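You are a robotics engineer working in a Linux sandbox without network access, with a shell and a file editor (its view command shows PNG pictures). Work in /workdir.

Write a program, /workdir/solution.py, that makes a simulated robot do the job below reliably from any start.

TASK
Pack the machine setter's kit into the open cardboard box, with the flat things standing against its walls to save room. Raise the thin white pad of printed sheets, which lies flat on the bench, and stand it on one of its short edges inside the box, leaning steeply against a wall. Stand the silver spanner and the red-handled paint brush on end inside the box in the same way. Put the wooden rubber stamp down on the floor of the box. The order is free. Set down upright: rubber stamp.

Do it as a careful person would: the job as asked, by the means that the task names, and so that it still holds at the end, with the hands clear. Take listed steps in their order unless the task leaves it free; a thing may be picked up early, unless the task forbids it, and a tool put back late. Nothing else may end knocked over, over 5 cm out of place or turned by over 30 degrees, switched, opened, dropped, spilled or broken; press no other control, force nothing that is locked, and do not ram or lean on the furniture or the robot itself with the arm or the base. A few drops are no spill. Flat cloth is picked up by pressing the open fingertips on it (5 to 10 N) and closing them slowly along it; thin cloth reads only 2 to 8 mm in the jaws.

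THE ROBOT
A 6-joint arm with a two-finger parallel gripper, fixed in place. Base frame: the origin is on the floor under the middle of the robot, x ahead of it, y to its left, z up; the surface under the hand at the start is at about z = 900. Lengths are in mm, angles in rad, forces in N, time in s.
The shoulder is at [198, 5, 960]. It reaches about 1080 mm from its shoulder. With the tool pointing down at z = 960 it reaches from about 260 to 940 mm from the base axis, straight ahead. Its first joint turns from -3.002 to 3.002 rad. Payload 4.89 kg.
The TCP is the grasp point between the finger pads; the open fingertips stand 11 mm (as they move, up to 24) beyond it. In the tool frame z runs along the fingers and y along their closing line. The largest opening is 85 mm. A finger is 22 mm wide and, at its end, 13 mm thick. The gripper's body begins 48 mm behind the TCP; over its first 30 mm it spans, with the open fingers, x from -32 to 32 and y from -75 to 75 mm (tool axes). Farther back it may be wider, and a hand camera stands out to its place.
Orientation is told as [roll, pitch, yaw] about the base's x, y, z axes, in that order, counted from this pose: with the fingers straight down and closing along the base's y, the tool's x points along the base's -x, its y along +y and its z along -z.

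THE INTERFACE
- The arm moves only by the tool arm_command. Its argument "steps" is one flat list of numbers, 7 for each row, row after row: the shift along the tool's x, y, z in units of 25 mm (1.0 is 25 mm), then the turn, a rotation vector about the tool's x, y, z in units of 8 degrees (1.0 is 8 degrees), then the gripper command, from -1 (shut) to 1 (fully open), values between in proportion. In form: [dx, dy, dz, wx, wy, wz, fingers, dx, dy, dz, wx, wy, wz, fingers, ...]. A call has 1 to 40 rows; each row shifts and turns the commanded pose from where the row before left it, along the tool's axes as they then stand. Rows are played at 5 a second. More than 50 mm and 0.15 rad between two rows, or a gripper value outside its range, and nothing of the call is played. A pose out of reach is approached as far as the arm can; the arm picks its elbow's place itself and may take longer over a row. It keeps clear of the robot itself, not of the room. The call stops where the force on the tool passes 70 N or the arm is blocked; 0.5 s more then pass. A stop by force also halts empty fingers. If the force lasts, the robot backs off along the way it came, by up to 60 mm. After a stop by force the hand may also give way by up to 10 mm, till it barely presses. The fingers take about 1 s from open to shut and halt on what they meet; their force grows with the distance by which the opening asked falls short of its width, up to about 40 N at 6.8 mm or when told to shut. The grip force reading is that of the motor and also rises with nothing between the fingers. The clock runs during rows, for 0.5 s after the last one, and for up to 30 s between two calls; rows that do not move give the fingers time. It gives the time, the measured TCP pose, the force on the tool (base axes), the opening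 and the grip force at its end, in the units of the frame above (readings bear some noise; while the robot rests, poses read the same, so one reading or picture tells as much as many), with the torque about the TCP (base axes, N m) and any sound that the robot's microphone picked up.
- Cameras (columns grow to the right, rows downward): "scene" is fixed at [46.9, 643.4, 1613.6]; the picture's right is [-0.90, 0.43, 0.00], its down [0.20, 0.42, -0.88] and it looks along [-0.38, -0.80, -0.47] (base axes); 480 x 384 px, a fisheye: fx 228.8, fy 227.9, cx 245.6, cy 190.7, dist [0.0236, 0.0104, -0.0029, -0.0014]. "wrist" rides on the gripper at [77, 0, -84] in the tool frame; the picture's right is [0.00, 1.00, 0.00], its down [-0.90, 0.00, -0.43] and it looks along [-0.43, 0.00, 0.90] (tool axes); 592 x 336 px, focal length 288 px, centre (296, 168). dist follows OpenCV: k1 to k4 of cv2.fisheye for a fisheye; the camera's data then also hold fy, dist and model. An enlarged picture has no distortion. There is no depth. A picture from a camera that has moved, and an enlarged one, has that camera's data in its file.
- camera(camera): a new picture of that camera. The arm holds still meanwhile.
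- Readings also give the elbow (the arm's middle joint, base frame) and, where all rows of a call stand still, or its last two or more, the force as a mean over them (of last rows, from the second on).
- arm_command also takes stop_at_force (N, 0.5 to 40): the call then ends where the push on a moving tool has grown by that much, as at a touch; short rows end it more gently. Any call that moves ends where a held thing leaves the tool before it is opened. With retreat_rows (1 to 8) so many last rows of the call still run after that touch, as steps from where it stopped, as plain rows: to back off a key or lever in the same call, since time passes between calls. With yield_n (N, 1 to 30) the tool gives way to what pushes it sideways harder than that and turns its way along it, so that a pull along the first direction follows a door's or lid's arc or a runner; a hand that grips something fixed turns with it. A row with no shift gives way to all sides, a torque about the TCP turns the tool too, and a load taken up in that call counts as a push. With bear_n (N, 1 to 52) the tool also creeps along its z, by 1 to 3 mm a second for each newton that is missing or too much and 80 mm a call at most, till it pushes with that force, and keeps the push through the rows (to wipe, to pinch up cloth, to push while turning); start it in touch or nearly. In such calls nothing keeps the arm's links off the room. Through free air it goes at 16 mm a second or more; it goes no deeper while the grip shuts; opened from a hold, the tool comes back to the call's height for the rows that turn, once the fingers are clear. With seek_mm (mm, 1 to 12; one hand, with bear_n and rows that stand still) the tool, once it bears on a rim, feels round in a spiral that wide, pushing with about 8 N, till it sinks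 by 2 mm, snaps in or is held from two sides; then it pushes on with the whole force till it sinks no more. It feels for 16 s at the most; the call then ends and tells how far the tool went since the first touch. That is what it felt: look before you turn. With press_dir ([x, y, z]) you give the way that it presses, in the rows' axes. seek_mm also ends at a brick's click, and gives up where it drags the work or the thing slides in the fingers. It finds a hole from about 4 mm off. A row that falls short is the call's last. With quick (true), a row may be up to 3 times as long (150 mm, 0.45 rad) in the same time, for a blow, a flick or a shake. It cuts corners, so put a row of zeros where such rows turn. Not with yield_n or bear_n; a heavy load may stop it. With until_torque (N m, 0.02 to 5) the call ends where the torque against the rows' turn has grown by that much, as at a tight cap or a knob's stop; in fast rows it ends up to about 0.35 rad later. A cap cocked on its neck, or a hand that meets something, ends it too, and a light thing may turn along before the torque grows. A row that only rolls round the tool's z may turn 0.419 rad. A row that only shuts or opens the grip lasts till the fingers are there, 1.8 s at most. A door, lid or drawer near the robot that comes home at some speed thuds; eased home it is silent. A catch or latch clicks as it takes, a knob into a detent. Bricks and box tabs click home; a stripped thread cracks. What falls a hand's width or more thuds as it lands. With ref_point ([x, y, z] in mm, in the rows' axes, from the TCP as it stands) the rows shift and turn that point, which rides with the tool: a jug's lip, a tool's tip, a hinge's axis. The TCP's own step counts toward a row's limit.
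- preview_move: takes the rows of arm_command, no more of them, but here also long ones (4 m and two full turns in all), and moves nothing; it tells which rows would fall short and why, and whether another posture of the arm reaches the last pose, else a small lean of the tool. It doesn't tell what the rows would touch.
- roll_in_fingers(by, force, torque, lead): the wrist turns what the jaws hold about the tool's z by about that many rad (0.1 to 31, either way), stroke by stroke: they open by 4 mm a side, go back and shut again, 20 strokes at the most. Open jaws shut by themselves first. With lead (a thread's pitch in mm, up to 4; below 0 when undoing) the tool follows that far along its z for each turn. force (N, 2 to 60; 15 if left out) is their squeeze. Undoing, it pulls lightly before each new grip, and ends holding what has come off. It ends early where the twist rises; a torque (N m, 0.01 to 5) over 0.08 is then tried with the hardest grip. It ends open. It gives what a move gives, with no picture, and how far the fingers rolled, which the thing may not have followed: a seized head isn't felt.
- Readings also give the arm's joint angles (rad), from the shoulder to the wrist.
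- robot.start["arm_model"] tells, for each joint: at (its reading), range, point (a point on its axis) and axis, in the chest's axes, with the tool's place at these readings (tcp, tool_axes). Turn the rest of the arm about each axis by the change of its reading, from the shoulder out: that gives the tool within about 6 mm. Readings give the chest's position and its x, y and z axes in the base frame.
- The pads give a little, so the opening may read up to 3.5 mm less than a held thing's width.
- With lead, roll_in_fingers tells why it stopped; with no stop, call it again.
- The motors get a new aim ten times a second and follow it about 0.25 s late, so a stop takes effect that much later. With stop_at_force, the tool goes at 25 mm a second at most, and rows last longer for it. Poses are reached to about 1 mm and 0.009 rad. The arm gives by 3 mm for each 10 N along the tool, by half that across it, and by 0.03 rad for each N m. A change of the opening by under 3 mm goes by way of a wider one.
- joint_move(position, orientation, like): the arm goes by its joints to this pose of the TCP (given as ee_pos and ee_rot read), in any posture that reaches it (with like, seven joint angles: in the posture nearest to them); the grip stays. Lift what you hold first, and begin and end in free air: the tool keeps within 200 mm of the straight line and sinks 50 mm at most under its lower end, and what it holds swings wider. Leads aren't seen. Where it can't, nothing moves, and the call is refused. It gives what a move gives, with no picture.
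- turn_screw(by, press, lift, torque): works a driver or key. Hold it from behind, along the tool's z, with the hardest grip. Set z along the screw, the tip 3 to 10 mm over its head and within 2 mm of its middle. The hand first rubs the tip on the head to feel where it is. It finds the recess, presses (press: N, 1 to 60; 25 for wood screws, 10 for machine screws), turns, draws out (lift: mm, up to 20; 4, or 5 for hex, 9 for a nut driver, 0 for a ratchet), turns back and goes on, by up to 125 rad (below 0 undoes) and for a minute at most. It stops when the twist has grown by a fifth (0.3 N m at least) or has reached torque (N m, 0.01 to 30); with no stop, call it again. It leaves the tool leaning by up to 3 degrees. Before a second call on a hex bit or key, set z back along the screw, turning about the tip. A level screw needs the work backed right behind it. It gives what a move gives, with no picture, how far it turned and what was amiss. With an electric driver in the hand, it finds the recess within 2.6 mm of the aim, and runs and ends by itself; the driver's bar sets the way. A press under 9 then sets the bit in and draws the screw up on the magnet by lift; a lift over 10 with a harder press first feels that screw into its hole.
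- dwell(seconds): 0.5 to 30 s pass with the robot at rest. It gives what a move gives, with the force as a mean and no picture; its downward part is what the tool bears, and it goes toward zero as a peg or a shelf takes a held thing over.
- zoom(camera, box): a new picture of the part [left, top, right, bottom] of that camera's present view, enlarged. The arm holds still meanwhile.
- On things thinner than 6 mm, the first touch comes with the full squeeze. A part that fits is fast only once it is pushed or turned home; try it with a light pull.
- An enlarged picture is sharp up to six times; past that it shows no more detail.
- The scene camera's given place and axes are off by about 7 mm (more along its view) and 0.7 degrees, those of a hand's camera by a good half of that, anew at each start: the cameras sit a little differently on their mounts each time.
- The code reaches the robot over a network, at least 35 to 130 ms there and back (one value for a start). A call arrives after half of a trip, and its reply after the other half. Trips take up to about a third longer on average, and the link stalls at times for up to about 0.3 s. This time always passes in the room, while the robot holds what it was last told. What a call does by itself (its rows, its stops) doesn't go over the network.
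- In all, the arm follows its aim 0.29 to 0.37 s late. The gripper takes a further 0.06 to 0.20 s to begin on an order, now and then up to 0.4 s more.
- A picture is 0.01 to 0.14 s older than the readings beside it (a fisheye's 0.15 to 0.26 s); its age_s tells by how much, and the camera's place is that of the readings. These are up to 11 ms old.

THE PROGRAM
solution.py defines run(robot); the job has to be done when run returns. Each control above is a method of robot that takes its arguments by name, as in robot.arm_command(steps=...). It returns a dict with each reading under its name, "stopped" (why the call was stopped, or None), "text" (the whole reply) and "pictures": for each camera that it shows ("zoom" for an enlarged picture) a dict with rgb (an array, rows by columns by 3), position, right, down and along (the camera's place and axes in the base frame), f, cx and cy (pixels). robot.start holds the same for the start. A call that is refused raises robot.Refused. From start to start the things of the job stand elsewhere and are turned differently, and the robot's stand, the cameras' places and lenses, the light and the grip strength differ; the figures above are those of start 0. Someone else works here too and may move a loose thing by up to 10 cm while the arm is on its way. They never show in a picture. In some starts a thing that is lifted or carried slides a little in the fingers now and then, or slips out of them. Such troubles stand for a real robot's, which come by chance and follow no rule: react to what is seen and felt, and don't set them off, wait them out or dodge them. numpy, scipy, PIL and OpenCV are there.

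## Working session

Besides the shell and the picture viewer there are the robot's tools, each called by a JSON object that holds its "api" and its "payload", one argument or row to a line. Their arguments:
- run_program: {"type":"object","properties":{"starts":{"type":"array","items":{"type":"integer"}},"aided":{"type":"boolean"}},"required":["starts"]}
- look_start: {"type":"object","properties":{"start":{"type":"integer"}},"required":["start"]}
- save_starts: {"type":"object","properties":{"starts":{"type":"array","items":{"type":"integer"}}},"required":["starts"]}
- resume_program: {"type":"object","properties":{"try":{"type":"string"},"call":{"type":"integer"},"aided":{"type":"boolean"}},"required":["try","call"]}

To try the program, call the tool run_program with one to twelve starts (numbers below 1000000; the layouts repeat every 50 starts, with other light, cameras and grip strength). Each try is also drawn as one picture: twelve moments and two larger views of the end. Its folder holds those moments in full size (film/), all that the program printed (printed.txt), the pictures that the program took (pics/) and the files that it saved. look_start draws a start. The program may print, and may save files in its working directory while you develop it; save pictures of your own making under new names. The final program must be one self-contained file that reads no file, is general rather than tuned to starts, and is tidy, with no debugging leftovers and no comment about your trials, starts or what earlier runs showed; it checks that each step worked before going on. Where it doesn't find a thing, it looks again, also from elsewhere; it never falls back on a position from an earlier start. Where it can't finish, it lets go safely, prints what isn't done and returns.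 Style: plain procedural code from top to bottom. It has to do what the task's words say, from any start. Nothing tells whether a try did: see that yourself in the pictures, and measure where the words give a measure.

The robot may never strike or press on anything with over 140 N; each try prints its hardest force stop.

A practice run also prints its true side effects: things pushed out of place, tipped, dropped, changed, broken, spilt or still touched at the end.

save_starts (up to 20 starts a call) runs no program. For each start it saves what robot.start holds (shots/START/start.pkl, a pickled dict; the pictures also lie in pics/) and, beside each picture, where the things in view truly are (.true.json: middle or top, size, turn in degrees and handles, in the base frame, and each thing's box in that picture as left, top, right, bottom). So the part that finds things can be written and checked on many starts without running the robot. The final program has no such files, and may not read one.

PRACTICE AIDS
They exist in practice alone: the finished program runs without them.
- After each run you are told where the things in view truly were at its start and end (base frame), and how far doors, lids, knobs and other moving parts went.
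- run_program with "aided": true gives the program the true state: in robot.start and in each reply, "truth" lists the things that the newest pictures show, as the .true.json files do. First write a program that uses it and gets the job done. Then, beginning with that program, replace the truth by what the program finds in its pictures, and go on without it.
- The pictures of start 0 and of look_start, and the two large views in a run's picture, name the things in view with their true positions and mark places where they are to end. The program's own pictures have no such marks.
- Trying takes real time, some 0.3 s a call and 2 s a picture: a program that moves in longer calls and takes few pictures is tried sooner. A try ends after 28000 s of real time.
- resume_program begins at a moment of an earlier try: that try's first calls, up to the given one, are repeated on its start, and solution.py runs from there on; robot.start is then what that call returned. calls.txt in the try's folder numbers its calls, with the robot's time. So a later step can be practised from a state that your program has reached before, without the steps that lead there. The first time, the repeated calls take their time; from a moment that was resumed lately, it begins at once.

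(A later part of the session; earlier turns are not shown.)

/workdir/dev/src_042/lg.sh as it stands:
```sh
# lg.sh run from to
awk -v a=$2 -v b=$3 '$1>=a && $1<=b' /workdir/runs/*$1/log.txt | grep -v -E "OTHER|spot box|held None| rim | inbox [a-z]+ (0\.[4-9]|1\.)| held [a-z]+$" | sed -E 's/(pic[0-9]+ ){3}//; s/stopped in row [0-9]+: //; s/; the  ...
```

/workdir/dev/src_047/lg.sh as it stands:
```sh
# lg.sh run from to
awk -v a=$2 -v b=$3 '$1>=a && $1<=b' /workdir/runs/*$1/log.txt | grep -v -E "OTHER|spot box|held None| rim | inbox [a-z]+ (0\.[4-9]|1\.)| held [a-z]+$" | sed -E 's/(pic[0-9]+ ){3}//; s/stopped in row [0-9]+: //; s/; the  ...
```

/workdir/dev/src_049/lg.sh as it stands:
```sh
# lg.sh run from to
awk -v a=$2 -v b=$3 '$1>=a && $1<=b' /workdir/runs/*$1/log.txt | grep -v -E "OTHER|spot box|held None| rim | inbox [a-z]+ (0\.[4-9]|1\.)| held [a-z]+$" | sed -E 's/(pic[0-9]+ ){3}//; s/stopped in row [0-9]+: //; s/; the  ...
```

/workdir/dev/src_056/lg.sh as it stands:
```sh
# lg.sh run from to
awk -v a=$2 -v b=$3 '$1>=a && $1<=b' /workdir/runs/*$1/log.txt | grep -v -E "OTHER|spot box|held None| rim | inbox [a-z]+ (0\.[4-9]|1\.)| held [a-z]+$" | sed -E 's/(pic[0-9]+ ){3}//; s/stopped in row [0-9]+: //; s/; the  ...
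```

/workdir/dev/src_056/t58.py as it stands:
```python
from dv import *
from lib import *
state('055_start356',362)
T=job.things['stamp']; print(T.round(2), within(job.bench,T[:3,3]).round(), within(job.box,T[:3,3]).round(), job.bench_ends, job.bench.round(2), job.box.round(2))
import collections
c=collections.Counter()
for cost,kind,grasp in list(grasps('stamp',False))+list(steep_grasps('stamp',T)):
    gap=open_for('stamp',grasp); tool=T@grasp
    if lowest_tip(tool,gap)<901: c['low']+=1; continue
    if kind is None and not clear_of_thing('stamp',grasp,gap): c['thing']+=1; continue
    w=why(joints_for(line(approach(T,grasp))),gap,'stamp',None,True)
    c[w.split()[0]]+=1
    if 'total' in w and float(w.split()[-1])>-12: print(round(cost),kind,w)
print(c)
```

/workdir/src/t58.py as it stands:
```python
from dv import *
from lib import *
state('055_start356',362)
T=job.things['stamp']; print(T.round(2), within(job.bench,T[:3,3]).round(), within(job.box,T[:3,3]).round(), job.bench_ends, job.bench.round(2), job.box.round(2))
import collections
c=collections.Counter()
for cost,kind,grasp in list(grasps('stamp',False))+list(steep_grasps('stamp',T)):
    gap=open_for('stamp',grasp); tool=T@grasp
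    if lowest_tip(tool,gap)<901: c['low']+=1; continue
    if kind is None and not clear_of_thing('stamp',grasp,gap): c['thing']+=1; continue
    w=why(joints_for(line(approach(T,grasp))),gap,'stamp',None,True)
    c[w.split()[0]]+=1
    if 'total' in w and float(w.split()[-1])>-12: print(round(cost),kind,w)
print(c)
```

```bash
cd /workdir/src; cat d_2plan.py
```

```text
# ---------------------------------------------------------------- planning

def slanted(toward, tilt, camera_up=True):
    """Tool axes that lean `tilt` from straight down toward a level direction, with the fingers level."""
    side = np.cross(EZ, toward)
    return tool_axes(toward * np.sin(tilt) - EZ * np.cos(tilt), -side if camera_up else side)


def side_grasp(name, at, end, tilt, camera_up):
    """The tool's pose in the frame of the spanner or the brush, its fingertips astride it on the bench."""
    corner = [-11 if camera_up else 11, 0, tip_z(2 * half_width(name, at) + 25)]
    return tool_at(np.array([at, 0, -SIZE[name][2] / 2]), corner, slanted(end * EX, tilt * DEG, camera_up))


def holding_places(name, T):
    """Where fingers from above can hold a thing in the box: (cost, point, closing direction), in its frame."""
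    if name == "spanner":
        return [(abs(x) / 6, x * EX, EY) for x in (0, -25, 25, -45, 45)]
    if name == "brush":
        return [(cost, x * EX, EY) for cost, x in ((0, 28), (6, -38), (10, -70))]
    if T[2, 2] > 0.9:
        return [(0, KNOB_Z * EZ, heading(angle)) for angle in np.arange(4) * np.pi / 4]
    places = [(0, KNOB_Z * EZ, unit(np.cross(T[2, :3], EZ))), (3, -28 * EZ, EX)]
    places += [(3, x * EX - 28 * EZ, across) for x, across in product((-22, 22), (EY, EZ)) if x * T[2, 0] > -5]
    return [place for place in places if abs(T[2, :3] @ place[2]) < 0.45]


def steep_grasps(name, T):
    """Ways to take a thing from above, between the walls of the box: (cost, kind, tool pose in its frame)."""
    for (cost, point, across), side in product(holding_places(name, T), (1, -1)):
        rolls = (0, 12, -12, 22, -22) if point[2] == KNOB_Z else (0,)
        across = side * across if name == "stamp" else unit(np.cross(T[2, :3], side * EX))
        down = unit(across * (across @ T[2, :3]) - T[2, :3])
        for pitch, roll in product((0, 12, -12, 24, -24, 34, -34), rolls):
            grasp = pose(point, tool_axes(down, across) @ turn(EX, roll * DEG) @ turn(EY, pitch * DEG))
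            gap = open_for(name, grasp, True)
            grasp = grasp @ pose((9 - tip_z(gap)) * EZ)
            short = max(ground_under(T) + 1.5 * (name == "stamp") - lowest_tip(T @ grasp, gap), 0)
            askew = abs(pitch) / 8 + abs(roll) / 2 + short / 2 * (name == "stamp")
            yield cost + askew, None, shifted(grasp, short * T[2, :3])


def grasps(name, for_box):
    """Ways to grip a thing, to put it into the box or just to shift it: (cost, kind, tool pose in its frame)."""
    if name == "stamp":
        tilts = (0, 18, 30) if for_box else (0, 20, 32, 42, 52, 62, 75, 90, 105)
        for tilt, azimuth, beyond in product(tilts, np.arange(24) * np.pi / 12, (-1, 14)):
            askew = abs(np.sin(azimuth))
            grasp = tool_at(KNOB_Z * EZ, [0, 0, beyond], slanted(heading(azimuth), tilt * DEG))
            yield tilt / 6 + 3 * askew + (beyond + 1) / 5, (tilt, round(askew)), grasp
    elif for_box:
        for (end, at, cost), more in product(HOLDS[name], (0, -7, 6)):
            yield cost + abs(more) / 2, (end, more), side_grasp(name, at, end, SLANT[name] + more, True)
    else:
        for (rank, at), end, tilt in product(enumerate(BALANCE[name]), (1, -1), (0, 15, 30)):
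            yield 5 * rank + tilt / 5, None, side_grasp(name, at - end * 11 * (tilt == 0), end, tilt, True)


def on_base(grasp):
    """Whether a grasp takes the stamp by its base and not by its knob."""
    return grasp[2, 3] < -12


def grip_width(name, grasp):
    """How wide a thing is between the fingers of a tool that has this pose in its frame."""
    if name != "stamp":
        return 2 * half_width(name, placed(grasp, [[0, 0, 10]])[0, 0])
    return np.array([62, 32, 21])[np.abs(grasp[:3, 1]).argmax()] if on_base(grasp) else 2 * KNOB_RADIUS


def open_for(name, grasp, tight=False):
    return min(grip_width(name, grasp) + (18 if tight else 30 if name == "stamp" else 25), OPEN)


def ground_under(T):
    return FLOOR_Z if in_box(T) else BENCH_Z


def approach(T, grasp):
    """The tool's way down to a grasp; in the box the last of it runs along the fingers."""
    tool = T @ grasp
    near = tool @ pose(-22 * EZ)
    return [shifted(near, 205 * EZ), near, tool] if in_box(T) else [shifted(tool, HOVER * EZ), tool]


def clear_of_walls(tool, gap, margin):
    balls = np.vstack([finger_balls(gap), hand_balls(gap)])
    return np.min(from_box(placed(tool, balls[:, :3])) - balls[:, 3]) > margin


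def clear_of_thing(name, grasp, gap):
    """Whether the open hand keeps off the thing that it is to grip."""
    balls, hand = thing_balls(name), np.vstack([finger_balls(gap), hand_balls(gap)])
    distances = np.linalg.norm(placed(grasp, hand[:, :3])[:, None] - balls[:, :3], axis=-1)
    return np.min(distances - hand[:, 3:] - balls[:, 3]) > 0


def lowest_tip(tool, gap):
    """The height of the lowest corner of the fingertips."""
    return placed(tool, block((-11, 11), (-gap / 2, gap / 2), [tip_z(gap)]))[:, 2].min()


def detour(goal):
    """A cost for not staying where the tool already is."""
    return min(apart(goal, job.aim) / 20, 8)


def wall_spots(name):
    """Free places at the foot of the walls: (outward direction, point, whether the wall is a long one, offset)."""
    for wall in range(4):
        out = heading(yaw_of(job.box) + wall * np.pi / 2)
        along, middle = np.cross(EZ, out), job.box[:3, 3] + out * BOX_HALF[wall % 2] + (FLOOR_Z - BENCH_Z) * EZ
        others = [moved_balls(job.things[other], thing_balls(other)) for other in job.packed - {"stamp", name}]
        taken = [(ball[:3] - middle) @ along for balls in others for ball in balls if (middle - ball[:3]) @ out < 35]
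        for offset in (0, 15, -15, 30, -30, 42, -42) if wall % 2 else (0, 12, -12):
            if all(abs(offset - place) > SIZE[name][1] / 2 + 10 for place in taken):
                yield out, middle + offset * along, wall % 2 == 1, offset


def leaning(name, foot, out, lean, end=1, face=1):
    """The pose of a thing that stands on its `end` with its lower edge at `foot`, leaning outward."""
    up, inward = EZ * np.cos(lean) + out * np.sin(lean), EZ * np.sin(lean) - out * np.cos(lean)
    axes = np.column_stack([-end * up, np.cross(face * inward, -end * up), face * inward])
    return pose(foot + up * SIZE[name][0] / 2 + inward * SIZE[name][2] / 2, axes)


def plan_stand(grip, least):
    """Where to set the stamp down: tool poses from over the box to the floor."""
    plans = []
    for x, y, yaw in product((0, 20, -20, 40, -40), (0, 15, -15), np.arange(24) * np.pi / 12):
        T = job.box @ flat_pose(x, y, FLOOR_Z - BENCH_Z + SIZE["stamp"][2] / 2, yaw)
        low = T @ np.linalg.inv(grip)
        way = [shifted(low, 225 * EZ), low]
        cost = abs(x) / 8 + abs(y) / 3 + 6 * abs(np.sin(yaw)) + detour(way[0])
        plans.append((cost, [(way, 55, "stamp", grip, True)], SimpleNamespace(way=way, rest=T)))
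    return best_plan(plans, least)


def plan_lean(name, grip, least):
    """Where to lean the spanner or the brush: tool poses from over the box to the wall, and away again."""
    end = np.sign(grip[:3, 0] @ grip[:3, 3])
    reach = min(SIZE[name][0] * np.sin(LEAN), (RIM_Z - FLOOR_Z) * np.tan(LEAN))
    gap = grip_width(name, np.linalg.inv(grip)) + 14
    plans = []
    for (out, point, long_wall, offset), stand_off in product(wall_spots(name), (2.5, 8, 14)):
        low = leaning(name, point - out * (reach + stand_off), out, LEAN, end) @ np.linalg.inv(grip)
        rest = leaning(name, point - out * (reach + stand_off), out, LEAN + stand_off / 170, end)
        clear = -out * (14 if SIZE[name][0] < RIM_Z - FLOOR_Z else 5)
        way = [shifted(low, 225 * EZ + clear), shifted(low, 20 * EZ + clear), shifted(low, 9 * EZ), low]
        back = shifted(low, -28 * low[:3, 2])
        away = [low, back, shifted(back, 130 * EZ)]
        cost = abs(offset) / 10 + (0 if long_wall else 4) + stand_off + crowding(name, point) + detour(way[0])
        plans.append((cost, [(way, gap, name, grip, True), (away, gap, name, None, True)],
                      SimpleNamespace(way=way, away=away, gap=gap, rest=rest, out=out)))
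    return best_plan(plans, least)


def crowding(name, point):
    """A cost for standing near what already leans in the box, or where the pad is to lean."""
    places = [job.things[other] for other in job.packed - {"stamp"}]
    if name != "pad" and "pad" not in job.packed and job.pad_place is not None:
        places.append(job.box @ job.pad_place)
    return sum(max(0, 110 - np.linalg.norm(T[:2, 3] - point[:2])) / 3 for T in places)


def tip_over(foot, out, side):
    """Tool poses in which the inner finger tips the pad from leaning inward to past upright, and withdraws."""
    poses = []
    for share in np.linspace(0, 1, 8):
        lean, tilt = PAD_TILT - share * (PAD_TILT + 5 * DEG), PAD_TILT + share * 5 * DEG
        tip = foot - 3 * out + (EZ * np.cos(lean) - out * np.sin(lean)) * (122 + 13 * share)
        axes = tool_axes(out * np.sin(tilt) - EZ * np.cos(tilt), side * out)
        poses.append(tool_at(tip, [0, -side * PAD_GAP / 2, tip_z(PAD_GAP)], axes))
    return poses + [shifted(poses[-1], 25 * EZ), shifted(poses[-1], 130 * EZ)]


def plan_pad(grip, least):
    """Where to lean the pad; for the last stretch it is tilted away from the wall, which leaves room for the hand."""
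    plans = []
    for (out, point, long_wall, offset), side in product(wall_spots("pad"), (1, -1)):
        foot = point - PAD_FOOT * out
        axes = tool_axes(out * np.sin(PAD_TILT) - EZ * np.cos(PAD_TILT), side * out)
        low = tool_at(foot + EZ, placed(grip, [[SIZE["pad"][0] / 2, 0, 0]])[0], axes)
        high = pose(foot, turn(np.cross(EZ, out), PAD_TILT + 8 * DEG)) @ shifted(low, -foot)
        way = [shifted(high, 225 * EZ), shifted(high, 95 * EZ), shifted(low, 20 * EZ), low]
        rest = leaning("pad", foot + 3 * out, out, np.arcsin((PAD_FOOT - 3) / SIZE["pad"][0]))
        cost = abs(offset) / 10 + (6 if long_wall else 0) + crowding("pad", point) + detour(way[0])
        legs = [(way, PAD_GAP, "pad", grip, True), (tip_over(foot, out, side), PAD_GAP, "pad", None, True)]
        plans.append((cost, legs, SimpleNamespace(way=way, rest=rest, out=out, side=side)))
    return best_plan(plans, least)


def plan_place(name, grip, least):
    if name == "stamp":
        return plan_stand(grip, least)
    return plan_pad(grip, least) if name == "pad" else plan_lean(name, grip, least)


def fits_box(name, kind, grip, least):
    """Whether the box has a place for a thing that is held in this kind of grip."""
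    key = (name, kind, np.clip(least, 4, 7))
    if key not in job.fits:
        job.fits[key] = plan_place(name, grip, key[2]) is not None
    return job.fits[key]


def box_has_room(name):
    if name == "pad":
        return fits_box(name, None, pad_grip(1), 4)
    return any(fits_box(name, kind, np.linalg.inv(grasp), 4) for _, kind, grasp in grasps(name, True))


def bad_luck(tool):
    """A cost for trying again what has not worked."""
    return sum(20 for failed in job.failed if apart(failed, tool) < 20)


def best_grasp(name, T, choices, least):
    """Of these (cost, kind, tool pose in the thing's frame) the best (kind, pose) for a thing at T, or None."""
    plans, boxed = [], in_box(T)
    margin = min(least, 4) if boxed and not stands_well(name, T) else -1
    for cost, kind, grasp in choices:
        gap, tool = open_for(name, grasp, boxed), T @ grasp
        if name == "stamp" and lowest_tip(tool, gap) < ground_under(T) + 1:
            continue
        if name == "stamp" and (boxed or kind is None) and not clear_of_thing(name, grasp, gap):
            continue
        if clear_of_walls(tool, gap, margin) and (least <= 0 or bad_luck(tool) < 40):
            legs = [(approach(T, grasp), gap, name, None, True)]
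            plans.append((cost + bad_luck(tool), legs, (kind, grasp)))
    return best_plan(plans, least)


def plan_grasp(name, T, least, dearest=np.inf):
    """The best tool pose, in the thing's frame, that can take it at T and put it into the box; or None."""
    choices = [choice for choice in grasps(name, True) if choice[0] <= dearest]
    while (best := best_grasp(name, T, choices, least)) is not None:
        if fits_box(name, best[0], np.linalg.inv(best[1]), least):
            return best[1]
        choices = [choice for choice in choices if choice[1] != best[0]]
    return None


def plan_shift(name, least):
    """The best tool pose, in the thing's frame, that can take it to a better place on the bench; or None."""
    T = job.things[name]
    choices = list(steep_grasps(name, T) if in_box(T) else grasps(name, False))
    if name == "stamp" and T[2, 2] < 0.5 and not in_box(T):
        choices += [(cost + 25, kind, grasp) for cost, kind, grasp in steep_grasps(name, T)]
    for _ in range(4):
        best = best_grasp(name, T, choices, least)
        if best is None or in_box(T) or plan_set_down(name, np.linalg.inv(best[1])) is not None:
        choices = [choice for choice in choices if apart(choice[2], best[1]) > 35]
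    return None


def plan_set_down(name, grip, choosy=True):
    """Where on the bench to put a held thing, if choosy so that it can be taken well from there.

    A fallen stamp that can't be stood up with this grip is put down as it lay.
    """
    gap, T = open_for(name, np.linalg.inv(grip)), job.things[name]
    fallen = name == "stamp" and T[2, 2] < 0.5
    manners = (False,) if not fallen else (True,) if in_box(T) or on_base(np.linalg.inv(grip)) else (False, True)
    for lying, (_, goal) in product(manners, open_places(name)):
        if lying:
            goal = pose([*goal[:2, 3], T[2, 3] - ground_under(T) + BENCH_Z], goal[:3, :3] @ T[:3, :3])
        low = goal @ np.linalg.inv(grip)
        if free_place(name, goal) and room_along([shifted(low, 1.5 * HOVER * EZ), low], gap, name, grip, True) > 9:
            choices = (choice for choice in grasps(name, not lying) if choice[0] <= (15 if lying else 5))
            choices = (choice for choice in choices if job.fits.get((name, choice[1], 7), True))
            if not choosy or best_grasp(name, goal, choices, 12) is not None:
                return SimpleNamespace(low=low, gap=gap, rest=goal)
    return None


def presses(name, gap):
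    """Ways to put both fingertips on a flat thing: (cost, tool pose in the thing's frame)."""
    top = 1.0 if name == "spanner" else SIZE[name][2] / 2
    spots = [(0, 0)] if gap else product((0, -30, 30, -55, 55), (0, -30, 30))
    azimuths, tilts = np.arange(0, 360, 90 if gap else 22.5) * DEG, (0, 15, 28, 42) + (54,) * (gap == SHUT)
    for spot, azimuth, tilt, camera_up in product(spots, azimuths, tilts, (True, False)):
        x, y = (np.add(spot, np.outer((-1, 1), heading(azimuth + np.pi / 2)[:2]) * (gap / 2 + 4))).T
        if (tilt or camera_up) and np.all(np.abs(y) < half_width(name, x)):
            edge = 0 if tilt == 0 else -11 if camera_up else 11
< truncated lines 289-304 >
...[1, 1, 0])
    z, up = along * np.cos(dip) - EZ * np.sin(dip), along * np.sin(dip) + EZ * np.cos(dip)
    axes, length = tool_axes(z, side * up), SIZE["pad"][0]
    far_end = T[:3, 3] + T[:3, 0] * length / 2 - 3 * EZ + aside * axes[:, 0]
    poses, first = [], np.arcsin(-T[2, 0])
    for share, slope in zip(np.linspace(0, 1, 6), np.linspace(first, max(first, dip - 5.5 * DEG), 6)):
        near_end = far_end - length * (along * np.cos(slope) - EZ * np.sin(slope))
        poses.append(tool_at(near_end, [0, side * (5 * (1 - share) - PINCH_GAP / 2), tip_z(PINCH_GAP) - 28], axes))
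    back = shifted(poses[0], -45 * z)
    return [shifted(back, (150 if in_box(T) else 90) * EZ), back] + poses


def pad_grip(side, aside=0):
    return pose([-aside, 0, 73.5], np.column_stack([EZ, side * EX, side * EY]))


def plan_pinch(T, least):
    """The tool's way to pinch the pad's end, over the bench's edge or propped up in the box; or None."""
    boxed, plans = in_box(T), []
    if T[:3, 0] @ (-EZ if boxed else job.bench[:3, 0]) < 0:
        T = T @ pose([0, 0, 0], turn(EZ, np.pi))
    if boxed:
        dips = [dip for dip in np.arange(50, 91, 5) * DEG if -0.1 < dip + np.arcsin(T[2, 0]) < 0.82]
        choices = [(dip * 8 + abs(aside) / 10, dip, aside, 0, 170) for dip in dips for aside in (0, 20, -20, 36, -36)]
    else:
        choices = [(0, PINCH, 0, 90, 45), (5, PINCH, 0, 40, 45)]
    for side, (cost, dip, aside, inward, high) in product((1, -1), choices):
        way, grip = pinch_way(T, side, dip, aside), pad_grip(side, aside)
        lift = [shifted(way[-1], up * EZ + on * T[:3, 0]) for up, on in ((0, 0), (25, min(inward, 15)), (high, inward))]
        if not boxed or all(clear_of_walls(tool, PINCH_GAP, 2) for tool in way):
            legs = [(way, PINCH_GAP, "pad", None, True), (lift, 6, "pad", None if boxed else grip, True)]
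            plans.append((cost + bad_luck(way[2]), legs, SimpleNamespace(way=way, lift=lift, grip=grip)))
    return best_plan(plans, least)


def open_places(name, on_edge=False):
    """Poses for a thing along the front of the bench or over its edge, nearest first, with their cost."""
    T, z = job.things[name], SIZE[name][2] / 2
    alongs = np.arange(job.bench_ends[0] + 120, job.bench_ends[1] - 120, 35)
    if on_edge:
        goals = [(abs(yaw) / 4, flat_pose(26 * np.cos(yaw * DEG), along, z, (yaw + flip) * DEG))
                 for along, yaw, flip in product(alongs, (0, 15, -15, 25, -25), (0, 180))]
    else:
        goals = [(cost, flat_pose(depth, along, z, yaw)) for (depth, cost), along, yaw
                 in product(((100, 3), (150, 0), (200, 0)), alongs[::2], np.arange(12) * np.pi / 6)]
    goals = [(cost, job.bench @ goal) for cost, goal in goals]
    goals = [(cost + between(goal, T) / 30 + 3 * abs(wrap(yaw_of(goal) - yaw_of(T))), goal)
             for cost, goal in goals if np.any(np.abs(within(job.box, goal[:3, 3])[:2]) > BOX_HALF + 90)]
    return sorted(goals, key=lambda entry: entry[0])


def bench_room(name, poses):
    """For each of these poses of a thing, its distance from the box, the clutter and the rest of the kit."""
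    balls = thing_balls(name)
    points = placed(poses, balls[:, :3])
    return (np.minimum(from_box(points), from_others(points, name)) - balls[:, 3]).min(-1)


def free_place(name, T):
    return bench_room(name, T[None])[0] > 25


def slides_freely(name, stations):
    room = bench_room(name, line(stations))
    return np.all(room >= np.minimum(room[0] - 1.5 + np.arange(len(room)), 12))


def best_slide(name, gap, pressing, ways, least):
    """Of these presses and these ways for a thing, the pair that leaves the hand most room; or None.

    The fingertips press a little behind the thing's middle line, so that they don't slip off it.
    """
    plans = []
    for (cost, press), way in product(pressing, ways):
        press = shifted(press, np.clip(-within(way[0], way[-1][:3, 3])[1] / 8, -3.5, 3.5) * EY)
        stations = list(line(way) @ press) + [shifted(way[-1] @ press, 130 * EZ)]
        legs = [(stations, gap, name, None, True)]
        plans.append((cost + 2 * len(way), legs, SimpleNamespace(gap=gap, press=press, way=way)))
    return best_plan(plans, least)


def handy(name, T, least):
    """Whether a flat thing could be taken at T, even if it gets there a little off."""
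    if name != "pad":
        return plan_grasp(name, T, least + 8, 5) is not None
    return all(plan_pinch(shifted(T, aside * least * job.bench[:3, 1]), least + 8) for aside in (0, 1.5, -1.5))


def plan_slide(name, least):
    """How to slide a thing, under two spread fingertips, to where it can be taken; or None."""
    T, pressing = job.things[name], free_presses(name, PRESS_GAP, least)
    for _, goal in open_places(name, name == "pad")[:260] if pressing else []:
        ways = [[T, goal]] + [[T, pose(T[:3, 3] + share * (goal[:3, 3] - T[:3, 3]), axes), goal]
                              for share, axes in ((0.6, T[:3, :3]), (0.0, goal[:3, :3]))]
        ways = [way for way in ways if slides_freely(name, way)]
        if ways and handy(name, goal, least):
            plan = best_slide(name, PRESS_GAP, pressing, ways, least)
            if plan is not None:
                return plan
    return None


def plan_nudge(name, least):
    """How to draw a thing out of a tight corner under the shut fingers; or None."""
    T, pressing = job.things[name], free_presses(name, SHUT, least)
    goals = np.array([shifted(T, far * heading(k * np.pi / 8)) for far in (30, 60, 100, 150) for k in range(16)])
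    goals = np.concatenate([[T], goals[on_bench(goals[:, :3, 3], 60)]])
    depth = within(job.bench, goals[:, :3, 3])[:, 0]
    worth = np.minimum(bench_room(name, goals), 70) - np.abs(depth - 120) / 4
    for k in np.argsort(-worth) if pressing else []:
        if worth[k] > worth[0] + 5 and slides_freely(name, [T, goals[k]]):
            plan = best_slide(name, SHUT, pressing, [[T, goals[k]]], least)
            if plan is not None:
                return plan
    return None


def fingertip_on(point, axes, low=1.0):
    """The pose with these axes in which the shut fingertips touch a point: at their lowest corner if low is 1."""
    return tool_at(point, low * np.array([-11, -6, 0]) * np.sign(np.round(axes[2], 2)) + tip_z(SHUT) * EZ, axes)


def draw_spots(name):
    """The balls of a thing in the box on which a fingertip can bear."""
    balls = thing_balls(name)
    balls = np.delete(balls, (8, 9), 0) if name == "stamp" else balls[np.abs(balls[:, 1]) < 10][::2] * [1, 0, 1, 1]
    balls = moved_balls(job.things[name], balls)
    beside = np.linalg.norm(balls[:, None, :2] - balls[:, :2], axis=-1) < 14
    covered = (beside & (balls[:, 2] > balls[:, None, 2] + 8)).any(1) & (name == "stamp")
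    return balls[~covered & (balls[:, 2] < FLOOR_Z + 70)]


def plan_draw(name, least):
    """How to draw a thing that lies by a wall toward the middle of the box, under the shut fingers; or None.

    A stamp that rests on the narrow end of its base is drawn sideways, which rolls it over.
    """
    T = job.things[name]
    inward = (job.box[:3, 3] - T[:3, 3]) * [1, 1, 0]
    if name == "stamp" and T[2, 2] < -0.1 and abs(inward @ T[:3, 1]) > 25:
        inward = 60 * np.sign(inward @ T[:3, 1]) * T[:3, 1]
    angles = yaw_of(job.box) + np.arange(8) * np.pi / 4
    plans = []
    slants = [(0, 1), (10, 1), (18, 1), (28, 1)] + [(12, 0), (18, 0), (12, -0.7), (18, -0.7)] * (name != "stamp")
    for ball, (tilt, low), azimuth, spin in product(draw_spots(name), slants, angles, angles):
        top, tipping, upright = ball[:3] + ball[3] * EZ, np.cross(heading(azimuth), EZ), tool_axes(-EZ, heading(spin))
        start = fingertip_on(top, turn(tipping, tilt * DEG) @ upright, low)
        if (tilt or azimuth == angles[0]) and clear_of_walls(start, SHUT, least):
            cost = tilt * (2 - low) / 5 + np.linalg.norm(ball[:2] - T[:2, 3]) / 6 + 5 * (ball[3] == KNOB_RADIUS)
            for share, left in product((0.9, 0.7, 0.45), (1, 0.3)):
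                end = fingertip_on(top + share * inward, turn(tipping, left * tilt * DEG) @ upright, low)
                if clear_of_walls(end, SHUT, least):
                    legs = [([shifted(start, 225 * EZ), start, end, shifted(end, 225 * EZ)], SHUT, name, None, True)]
                    plans.append((cost + bad_luck(start) + 20 * (1 - share) + 2 * (1 - left), legs, [start, end]))
                    break
    return best_plan(sorted(plans, key=lambda plan: plan[0])[:250], least, 14)


def plan_push(name, point, out, push, least):
    """How the tips of the shut fingers can push a thing at a point, so far in a level direction; or None."""
    plans = []
    angles = np.arange(12) * np.pi / 6
    for tilt, azimuth, spin, aside in product((6, 12, 19, 27, 35), angles, angles, (0, 7, -7)):
        axes = turn(turn(EZ, azimuth) @ out, tilt * DEG) @ tool_axes(-EZ, turn(EZ, spin) @ out)
        corners = block((-11, 11), (-13, 13), [tip_z(SHUT)]) @ axes.T
        touch = pose(point - tip_z(SHUT) * axes[:, 2] * [1, 1, 0] - corners[:, 2].min() * EZ, axes)
        touch = shifted(touch, aside * np.cross(EZ, out) - out * (np.ptp(corners @ out) / 2 + 3))
        start, end = shifted(touch, -12 * out), shifted(touch, push * out)
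        if clear_of_walls(start, SHUT, least) and clear_of_walls(end, SHUT, least):
            legs = [([shifted(start, 225 * EZ), start], SHUT, None, None, True), ([start, end], SHUT, name, None, True)]
            plans.append((tilt / 5 + abs(aside) + bad_luck(start), legs, [start, end]))
    return best_plan(plans, least, 14)


def plan_prop(name, least):
    """How to push the foot of a thing that leans too flat toward its wall; or None."""
    T = job.things[name]
    up = T[:3, 0] * np.sign(T[2, 0])
    if up[2] < np.sin(40 * DEG) or in_box(up_end(name, T), -27):
        return None
    out, foot = unit(up * [1, 1, 0]), up_end(name, T, -1)[:3, 3] * [1, 1, 0] + (FLOOR_Z + 2) * EZ
    return plan_push(name, foot, out, min(SIZE[name][0] * (up @ out - np.sin(LEAN)), 32), least)


def plan_topple(name, least):
    """How to push over a thing that stands free on an edge, in the box toward the nearer wall; or None."""
    T = job.things[name]
    facing = unit(T[:3, 2] * [1, 1, 0])
    out = max(facing, -facing, key=lambda way: beyond_box(T[:3, 3] + 120 * way))
    if in_box(T):
        return plan_push(name, up_end(name, T, 0.7)[:3, 3], out, 18, least)
    return plan_push(name, T[:3, 3], out, 22, least) or plan_push(name, T[:3, 3], -out, 22, least)


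def overhangs(T):
    """Whether the pad lies with one end far enough over the edge to be pinched."""
    slant = abs(T[:3, 0] @ job.bench[:3, 0])
    return slant > 0.85 and 8 < within(job.bench, T[:3, 3])[0] / slant < 34


def move_in_box(name):
    """What to do next with a thing that has fallen over in the box: (kind of move, its plan), or None."""
    T = job.things[name]
    for least in (9, 4, 0):
        if name != "stamp" and (plan := plan_prop(name, least - 4)) is not None:
            return "push", plan
        if name == "pad":
            if T[2, 0] ** 2 > 0.04 > T[2, 1] ** 2 and (plan := plan_pinch(T, least)) is not None:
                return "pinch", plan
            if abs(T[2, 2]) < 0.08 and (plan := plan_topple(name, least)) is not None:
                return "push", plan
            continue
        if (grasp := plan_grasp(name, T, least)) is not None:
            return "take", grasp
        grasp = plan_shift(name, least)
        if grasp is not None and (bad_luck(T @ grasp) == 0 or least == 0):
            return "shift", grasp
        if not in_box(T, -88) and not stands_well(name, T) and (plan := plan_draw(name, least)) is not None:
            return "draw", plan
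    return None


def move_on_bench(name):
    """What to do next with a thing on the bench: (kind of move, its plan), or None."""
    T = job.things[name]
    if name == "spanner" and abs(T[2, 2]) < 0.5:
        return (plan := plan_topple(name, 3)) and ("push", plan)
    for least, dearest in ((10, 8), (4, np.inf), (-3, np.inf)) if box_has_room(name) else ():
        if name == "pad":
            if overhangs(T) and (plan := plan_pinch(T, least)) is not None:
                return "pinch", plan
        elif (grasp := plan_grasp(name, T, least, dearest)) is not None:
            return "take", grasp
        elif (grasp := plan_shift(name, least)) is not None:
            return "shift", grasp
        if name in ("pad", "spanner") and (plan := plan_slide(name, least)) is not None:
            return "slide", plan
        if name != "stamp" and least < 10 and (plan := plan_nudge(name, least)) is not None:
            return "slide", plan
    return None


def next_move(name):
    job.fits = {}
    if name in SLANT and (plan := plan_pad(pad_grip(1), 4)) is not None:
        job.pad_place = np.linalg.inv(job.box) @ plan.rest
    return move_in_box(name) if in_box(job.things[name]) else move_on_bench(name)


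def plan_box_shift(name):
    """How to slide the box a little out of the arm's way to a thing: tool poses on its floor, or None."""
    box, things, plans = job.box, job.things, []
    walls = placed(box, np.vstack([outline("box", 3) * [1, 1, 0] + height * EZ for height in (10, 50, 100)]))
    middle = box[:3, 3] + (FLOOR_Z - BENCH_Z) * EZ
    for by in [BOX_SHIFT * heading(yaw_of(job.bench) + angle) for angle in np.array([0, 45, -45, 90, -90]) * DEG]:
        job.things = {other: T for other, T in things.items() if not in_box(T)}
        if from_others(walls + by, None).min() > 8:
            job.box = shifted(box, by)
            grasp = plan_shift(name, 3)
            job.box, job.things = box, things
            for spin in np.arange(4) * np.pi / 2 if grasp is not None else ():
                press = tool_at(middle, tip_z(40) * EZ, tool_axes(-EZ, heading(yaw_of(box) + spin)))
                way = [shifted(press, 225 * EZ), press, shifted(press, by), shifted(press, by + 225 * EZ)]
                legs = [(way[:2], 40, None, None, True), (way[2:], 40, None, None, True)]
                plans.append((detour(way[0]), legs, way))
    job.things = things
    return best_plan(plans)


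def plan_unpack(name):
    """Which packed thing to take out again so that this one gets room, and how: (its name, grasp), or None."""
    things, packed = job.things, job.packed
    movable = [other for other in ORDER if other in packed - {"pad"}]
    for out in [out for count in (1, 2, 3) for out in combinations(movable, count)]:
        job.things = {other: T for other, T in things.items() if other not in out}
        job.packed, job.fits = packed - set(out), {}
        helps = move_in_box(name) is not None if in_box(things[name]) else box_has_room(name)
        job.things, job.packed = things, packed
        for other in out if helps else ():
            best = best_grasp(other, things[other], grasps(other, True), 3)
            if best is not None:
                return other, best[1]
    return None
```

```bash
cd /workdir/src; sed -i "s/state('055_start356',362)/state('058_start367',32)/" t58.py; python t58.py 2>&1 | tail -40; ls /workdir/runs/058_start367 | head -30; sh lg.sh 058_start367 0 2000 170 | tail -60
```

```text
[[ 7.7000e-01  6.4000e-01  0.0000e+00  1.2228e+02]
 [-6.4000e-01  7.7000e-01  0.0000e+00 -9.5816e+02]
 [ 0.0000e+00  0.0000e+00  1.0000e+00  9.3900e+02]
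 [ 0.0000e+00  0.0000e+00  0.0000e+00  1.0000e+00]] [ 435. -591.   39.] [ 282. -496.   39.] [-680.72066869  895.61731069] [[ 7.1000e-01  7.1000e-01  0.0000e+00  2.3245e+02]
 [-7.1000e-01  7.1000e-01  0.0000e+00 -2.3259e+02]
 [ 0.0000e+00  0.0000e+00  1.0000e+00  9.0000e+02]
 [ 0.0000e+00  0.0000e+00  0.0000e+00  1.0000e+00]] [[ 7.3000e-01  6.8000e-01  0.0000e+00  2.5397e+02]
 [-6.8000e-01  7.3000e-01  0.0000e+00 -4.0298e+02]
 [ 0.0000e+00  0.0000e+00  1.0000e+00  9.0000e+02]
 [ 0.0000e+00  0.0000e+00  0.0000e+00  1.0000e+00]]
Counter({'unreachable': 601, 'box': 96, 'other': 9, 'bench': 6})
calls.txt
dump.pkl
film
film.png
log.txt
pics
printed.txt
solution.py
state104.pkl
state112.pkl
state123.pkl
state126.pkl
state136.pkl
state171.pkl
state186.pkl
state198.pkl
state200.pkl
state212.pkl
state243.pkl
state246.pkl
state275.pkl
state278.pkl
state309.pkl
state32.pkl
state59.pkl
state60.pkl
state73.pkl
state83.pkl
state95.pkl
 290 move pad pinch call95
 297 spot pad 0.93 [499.0 -6.0 903.0 y134.1] err [-0.7 -0.7] 0.1 tilt 0 pic38
 313 shut 6.00 6
 338 over pic39 inhand [-2.5 -0. 73.4] model [ 0. 0. 73.5] tilt 98 model 98 call104
 352 floor True 0.53
 368 MOVED pad [ 321. -470. 1205.] -39.00 -> [ 331. -479. 978.] -44.00 tilt 106 pic40
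 368 move spanner take call112
 383 spot spanner 1.06 [879.1 232.0 904.5 y77.4] err [1. 0.2] 0.4 tilt 1 pic41
 394 touch 0.20
 399 shut 12.80 12.60
 402 grip 0.96 [-0.2 -0.3 0.8 -0. ] 1.46 pic42 inhand [22.6 0. 56.4] model [23.4 0.6 56.4] tilt 1 model 0
 421 call123 STOP the held thing left the tool [] rows 34 p [412.0, -285.0, 1174.1] w 0.0 held spanner since 22.9
 421 call123 SLIP spanner [22.6 0. 56.4] -> [ 78.6 22.3 268. ] w 0.0 tilt 1 since 22.9 z 1174.1
 421 setback spanner the spanner slipped out of the fingers call123
 426 MOVED spanner [878. 231. 972.] 77.00 -> [ 384. -216. 904.] 6.00 tilt 1 pic43
 426 spot spanner 0.62 [382.5 -213.4 904.5 y6.3] err [-1.2 2.7] 0.3 tilt 1 pic43
 426 move spanner shift call126
 437 spot spanner 1.00 [383.0 -215.1 904.5 y5.9] err [-0.9 1. ] -0.1 tilt 1 pic44
 447 touch 0.23
 451 shut 13.80 12.60
 457 call136 STOP the held thing left the tool [] rows 9 p [502.7, -165.6, 982.6] w 0.0 held spanner since 6.4
 457 call136 SLIP spanner [-12.3 -0.3 20.2] -> [-127.9 41.3 46.9] w 0.0 tilt 1 since 6.4 z 982.6
 457 setback spanner the spanner slipped out of the fingers call136
 461 MOVED spanner [ 384. -216. 904.] 6.00 -> [ 393. -211. 904.] 9.00 tilt 1 pic45
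 461 spot spanner 0.52 [393.8 -212.6 904.5 y11.6] err [ 0.6 -1.7] 2.6 tilt 1 pic45
 507 spot spanner 0.60 [395.4 -211.3 904.5 y9.7] err [ 2.4 -0.6] 0.7 tilt 1 pic60
 518 spot spanner 0.84 [393.4 -210.6 904.5 y9.5] err [0.4 0.3] 0.5 tilt 1 pic61
 518 move spanner shift call171
 528 spot spanner 1.02 [393.7 -210.5 904.5 y9.4] err [0.8 0.4] 0.4 tilt 1 pic62
 538 touch 0.15
 542 shut 13.40 12.60
 562 move spanner take call186
 571 MOVED spanner [ 393. -211. 904.] 9.00 -> [ 487. -189. 904.] -15.00 tilt 1 pic63
 571 spot spanner 1.00 [488.1 -187.3 904.5 y-15.4] err [0.6 1.9] -0.4 tilt 1 pic63
 579 touch 0.02
 584 shut 12.60 12.60
 587 grip 0.89 [-0.5 0.4 -0.6 0.7] 2.20 pic64 inhand [27. 0.4 52. ] model [27.5 -0.4 52.2] tilt 1 model 0
 606 call197 SLIP spanner [27. 0.4 52. ] -> [24.8 -0.4 55. ] w 12.6 tilt 81 since 22.8 z 1275.1
 606 over pic65 inhand [24.8 -0.4 55. ] model [27.5 -0.4 52.2] tilt 81 model 76 call198
 606 grip 0.70 [ 4.7 0.5 -1.1 1.3] 12.15 pic65 inhand [24.8 -0.4 55. ] model [27.5 -0.4 52.2] tilt 81 model 76
 613 over pic66 inhand [24.9 -0.3 54.6] model [24.5 -1.6 54. ] tilt 76 model 76 call200
 618 grip 0.86 [-0. 0.6 0.4 1.4] 0.53 pic67 inhand [25.2 -0.2 54.8] model [24.5 -1.6 54. ] tilt 76 model 76
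 629 floor True 0.33
 629 grip 0.84 [ 0.1 0.5 -0.8 0.9] 1.08 pic68 inhand [24.6 0.1 54.9] model [24.7 -1.6 54.2] tilt 76 model 76
 645 MOVED spanner [ 187. -329. 991.] -45.00 -> [ 185. -327. 990.] -45.00 tilt 74 pic69
 655 spot stamp 0.90 [121.5 -957.7 939.0 y138.0] err [-0.1 0.9] -3.0 tilt 0 pic70
 655 move stamp None call212
 728 spot stamp 0.88 [122.1 -958.3 939.0 y-40.8] err [-0.9 0.9] -1.8 tilt 0 pic85
 728 setback stamp the hand has no room to take the stamp call243
 755 spot stamp 0.91 [121.7 -957.4 939.0 y139.9] err [0. 0.5] -1.1 tilt 0 pic86
 755 move stamp None call246
 818 spot stamp 0.88 [121.8 -958.0 939.0 y-40.3] err [-0.5 0.9] -1.3 tilt 0 pic100
 818 setback stamp the hand has no room to take the stamp call275
 841 spot stamp 0.90 [122.1 -957.3 939.0 y139.1] err [-0.3 0.2] -1.9 tilt 0 pic101
 841 move stamp None call278
 904 spot stamp 0.89 [122.1 -958.5 939.0 y-38.1] err [-1. 1.1] 0.9 tilt 0 pic116
 904 setback stamp the hand has no room to take the stamp call309
 923 END {'pad', 'spanner', 'brush'}
 923 cpu 405.23
 923 TRUE {'pad': (106, [906.0, 1050.0]), 'spanner': (74, [905.0, 1075.0]), 'brush': (76, [905.0, 1122.0]), 'stamp': (0, [900.0, 978.0])}
```

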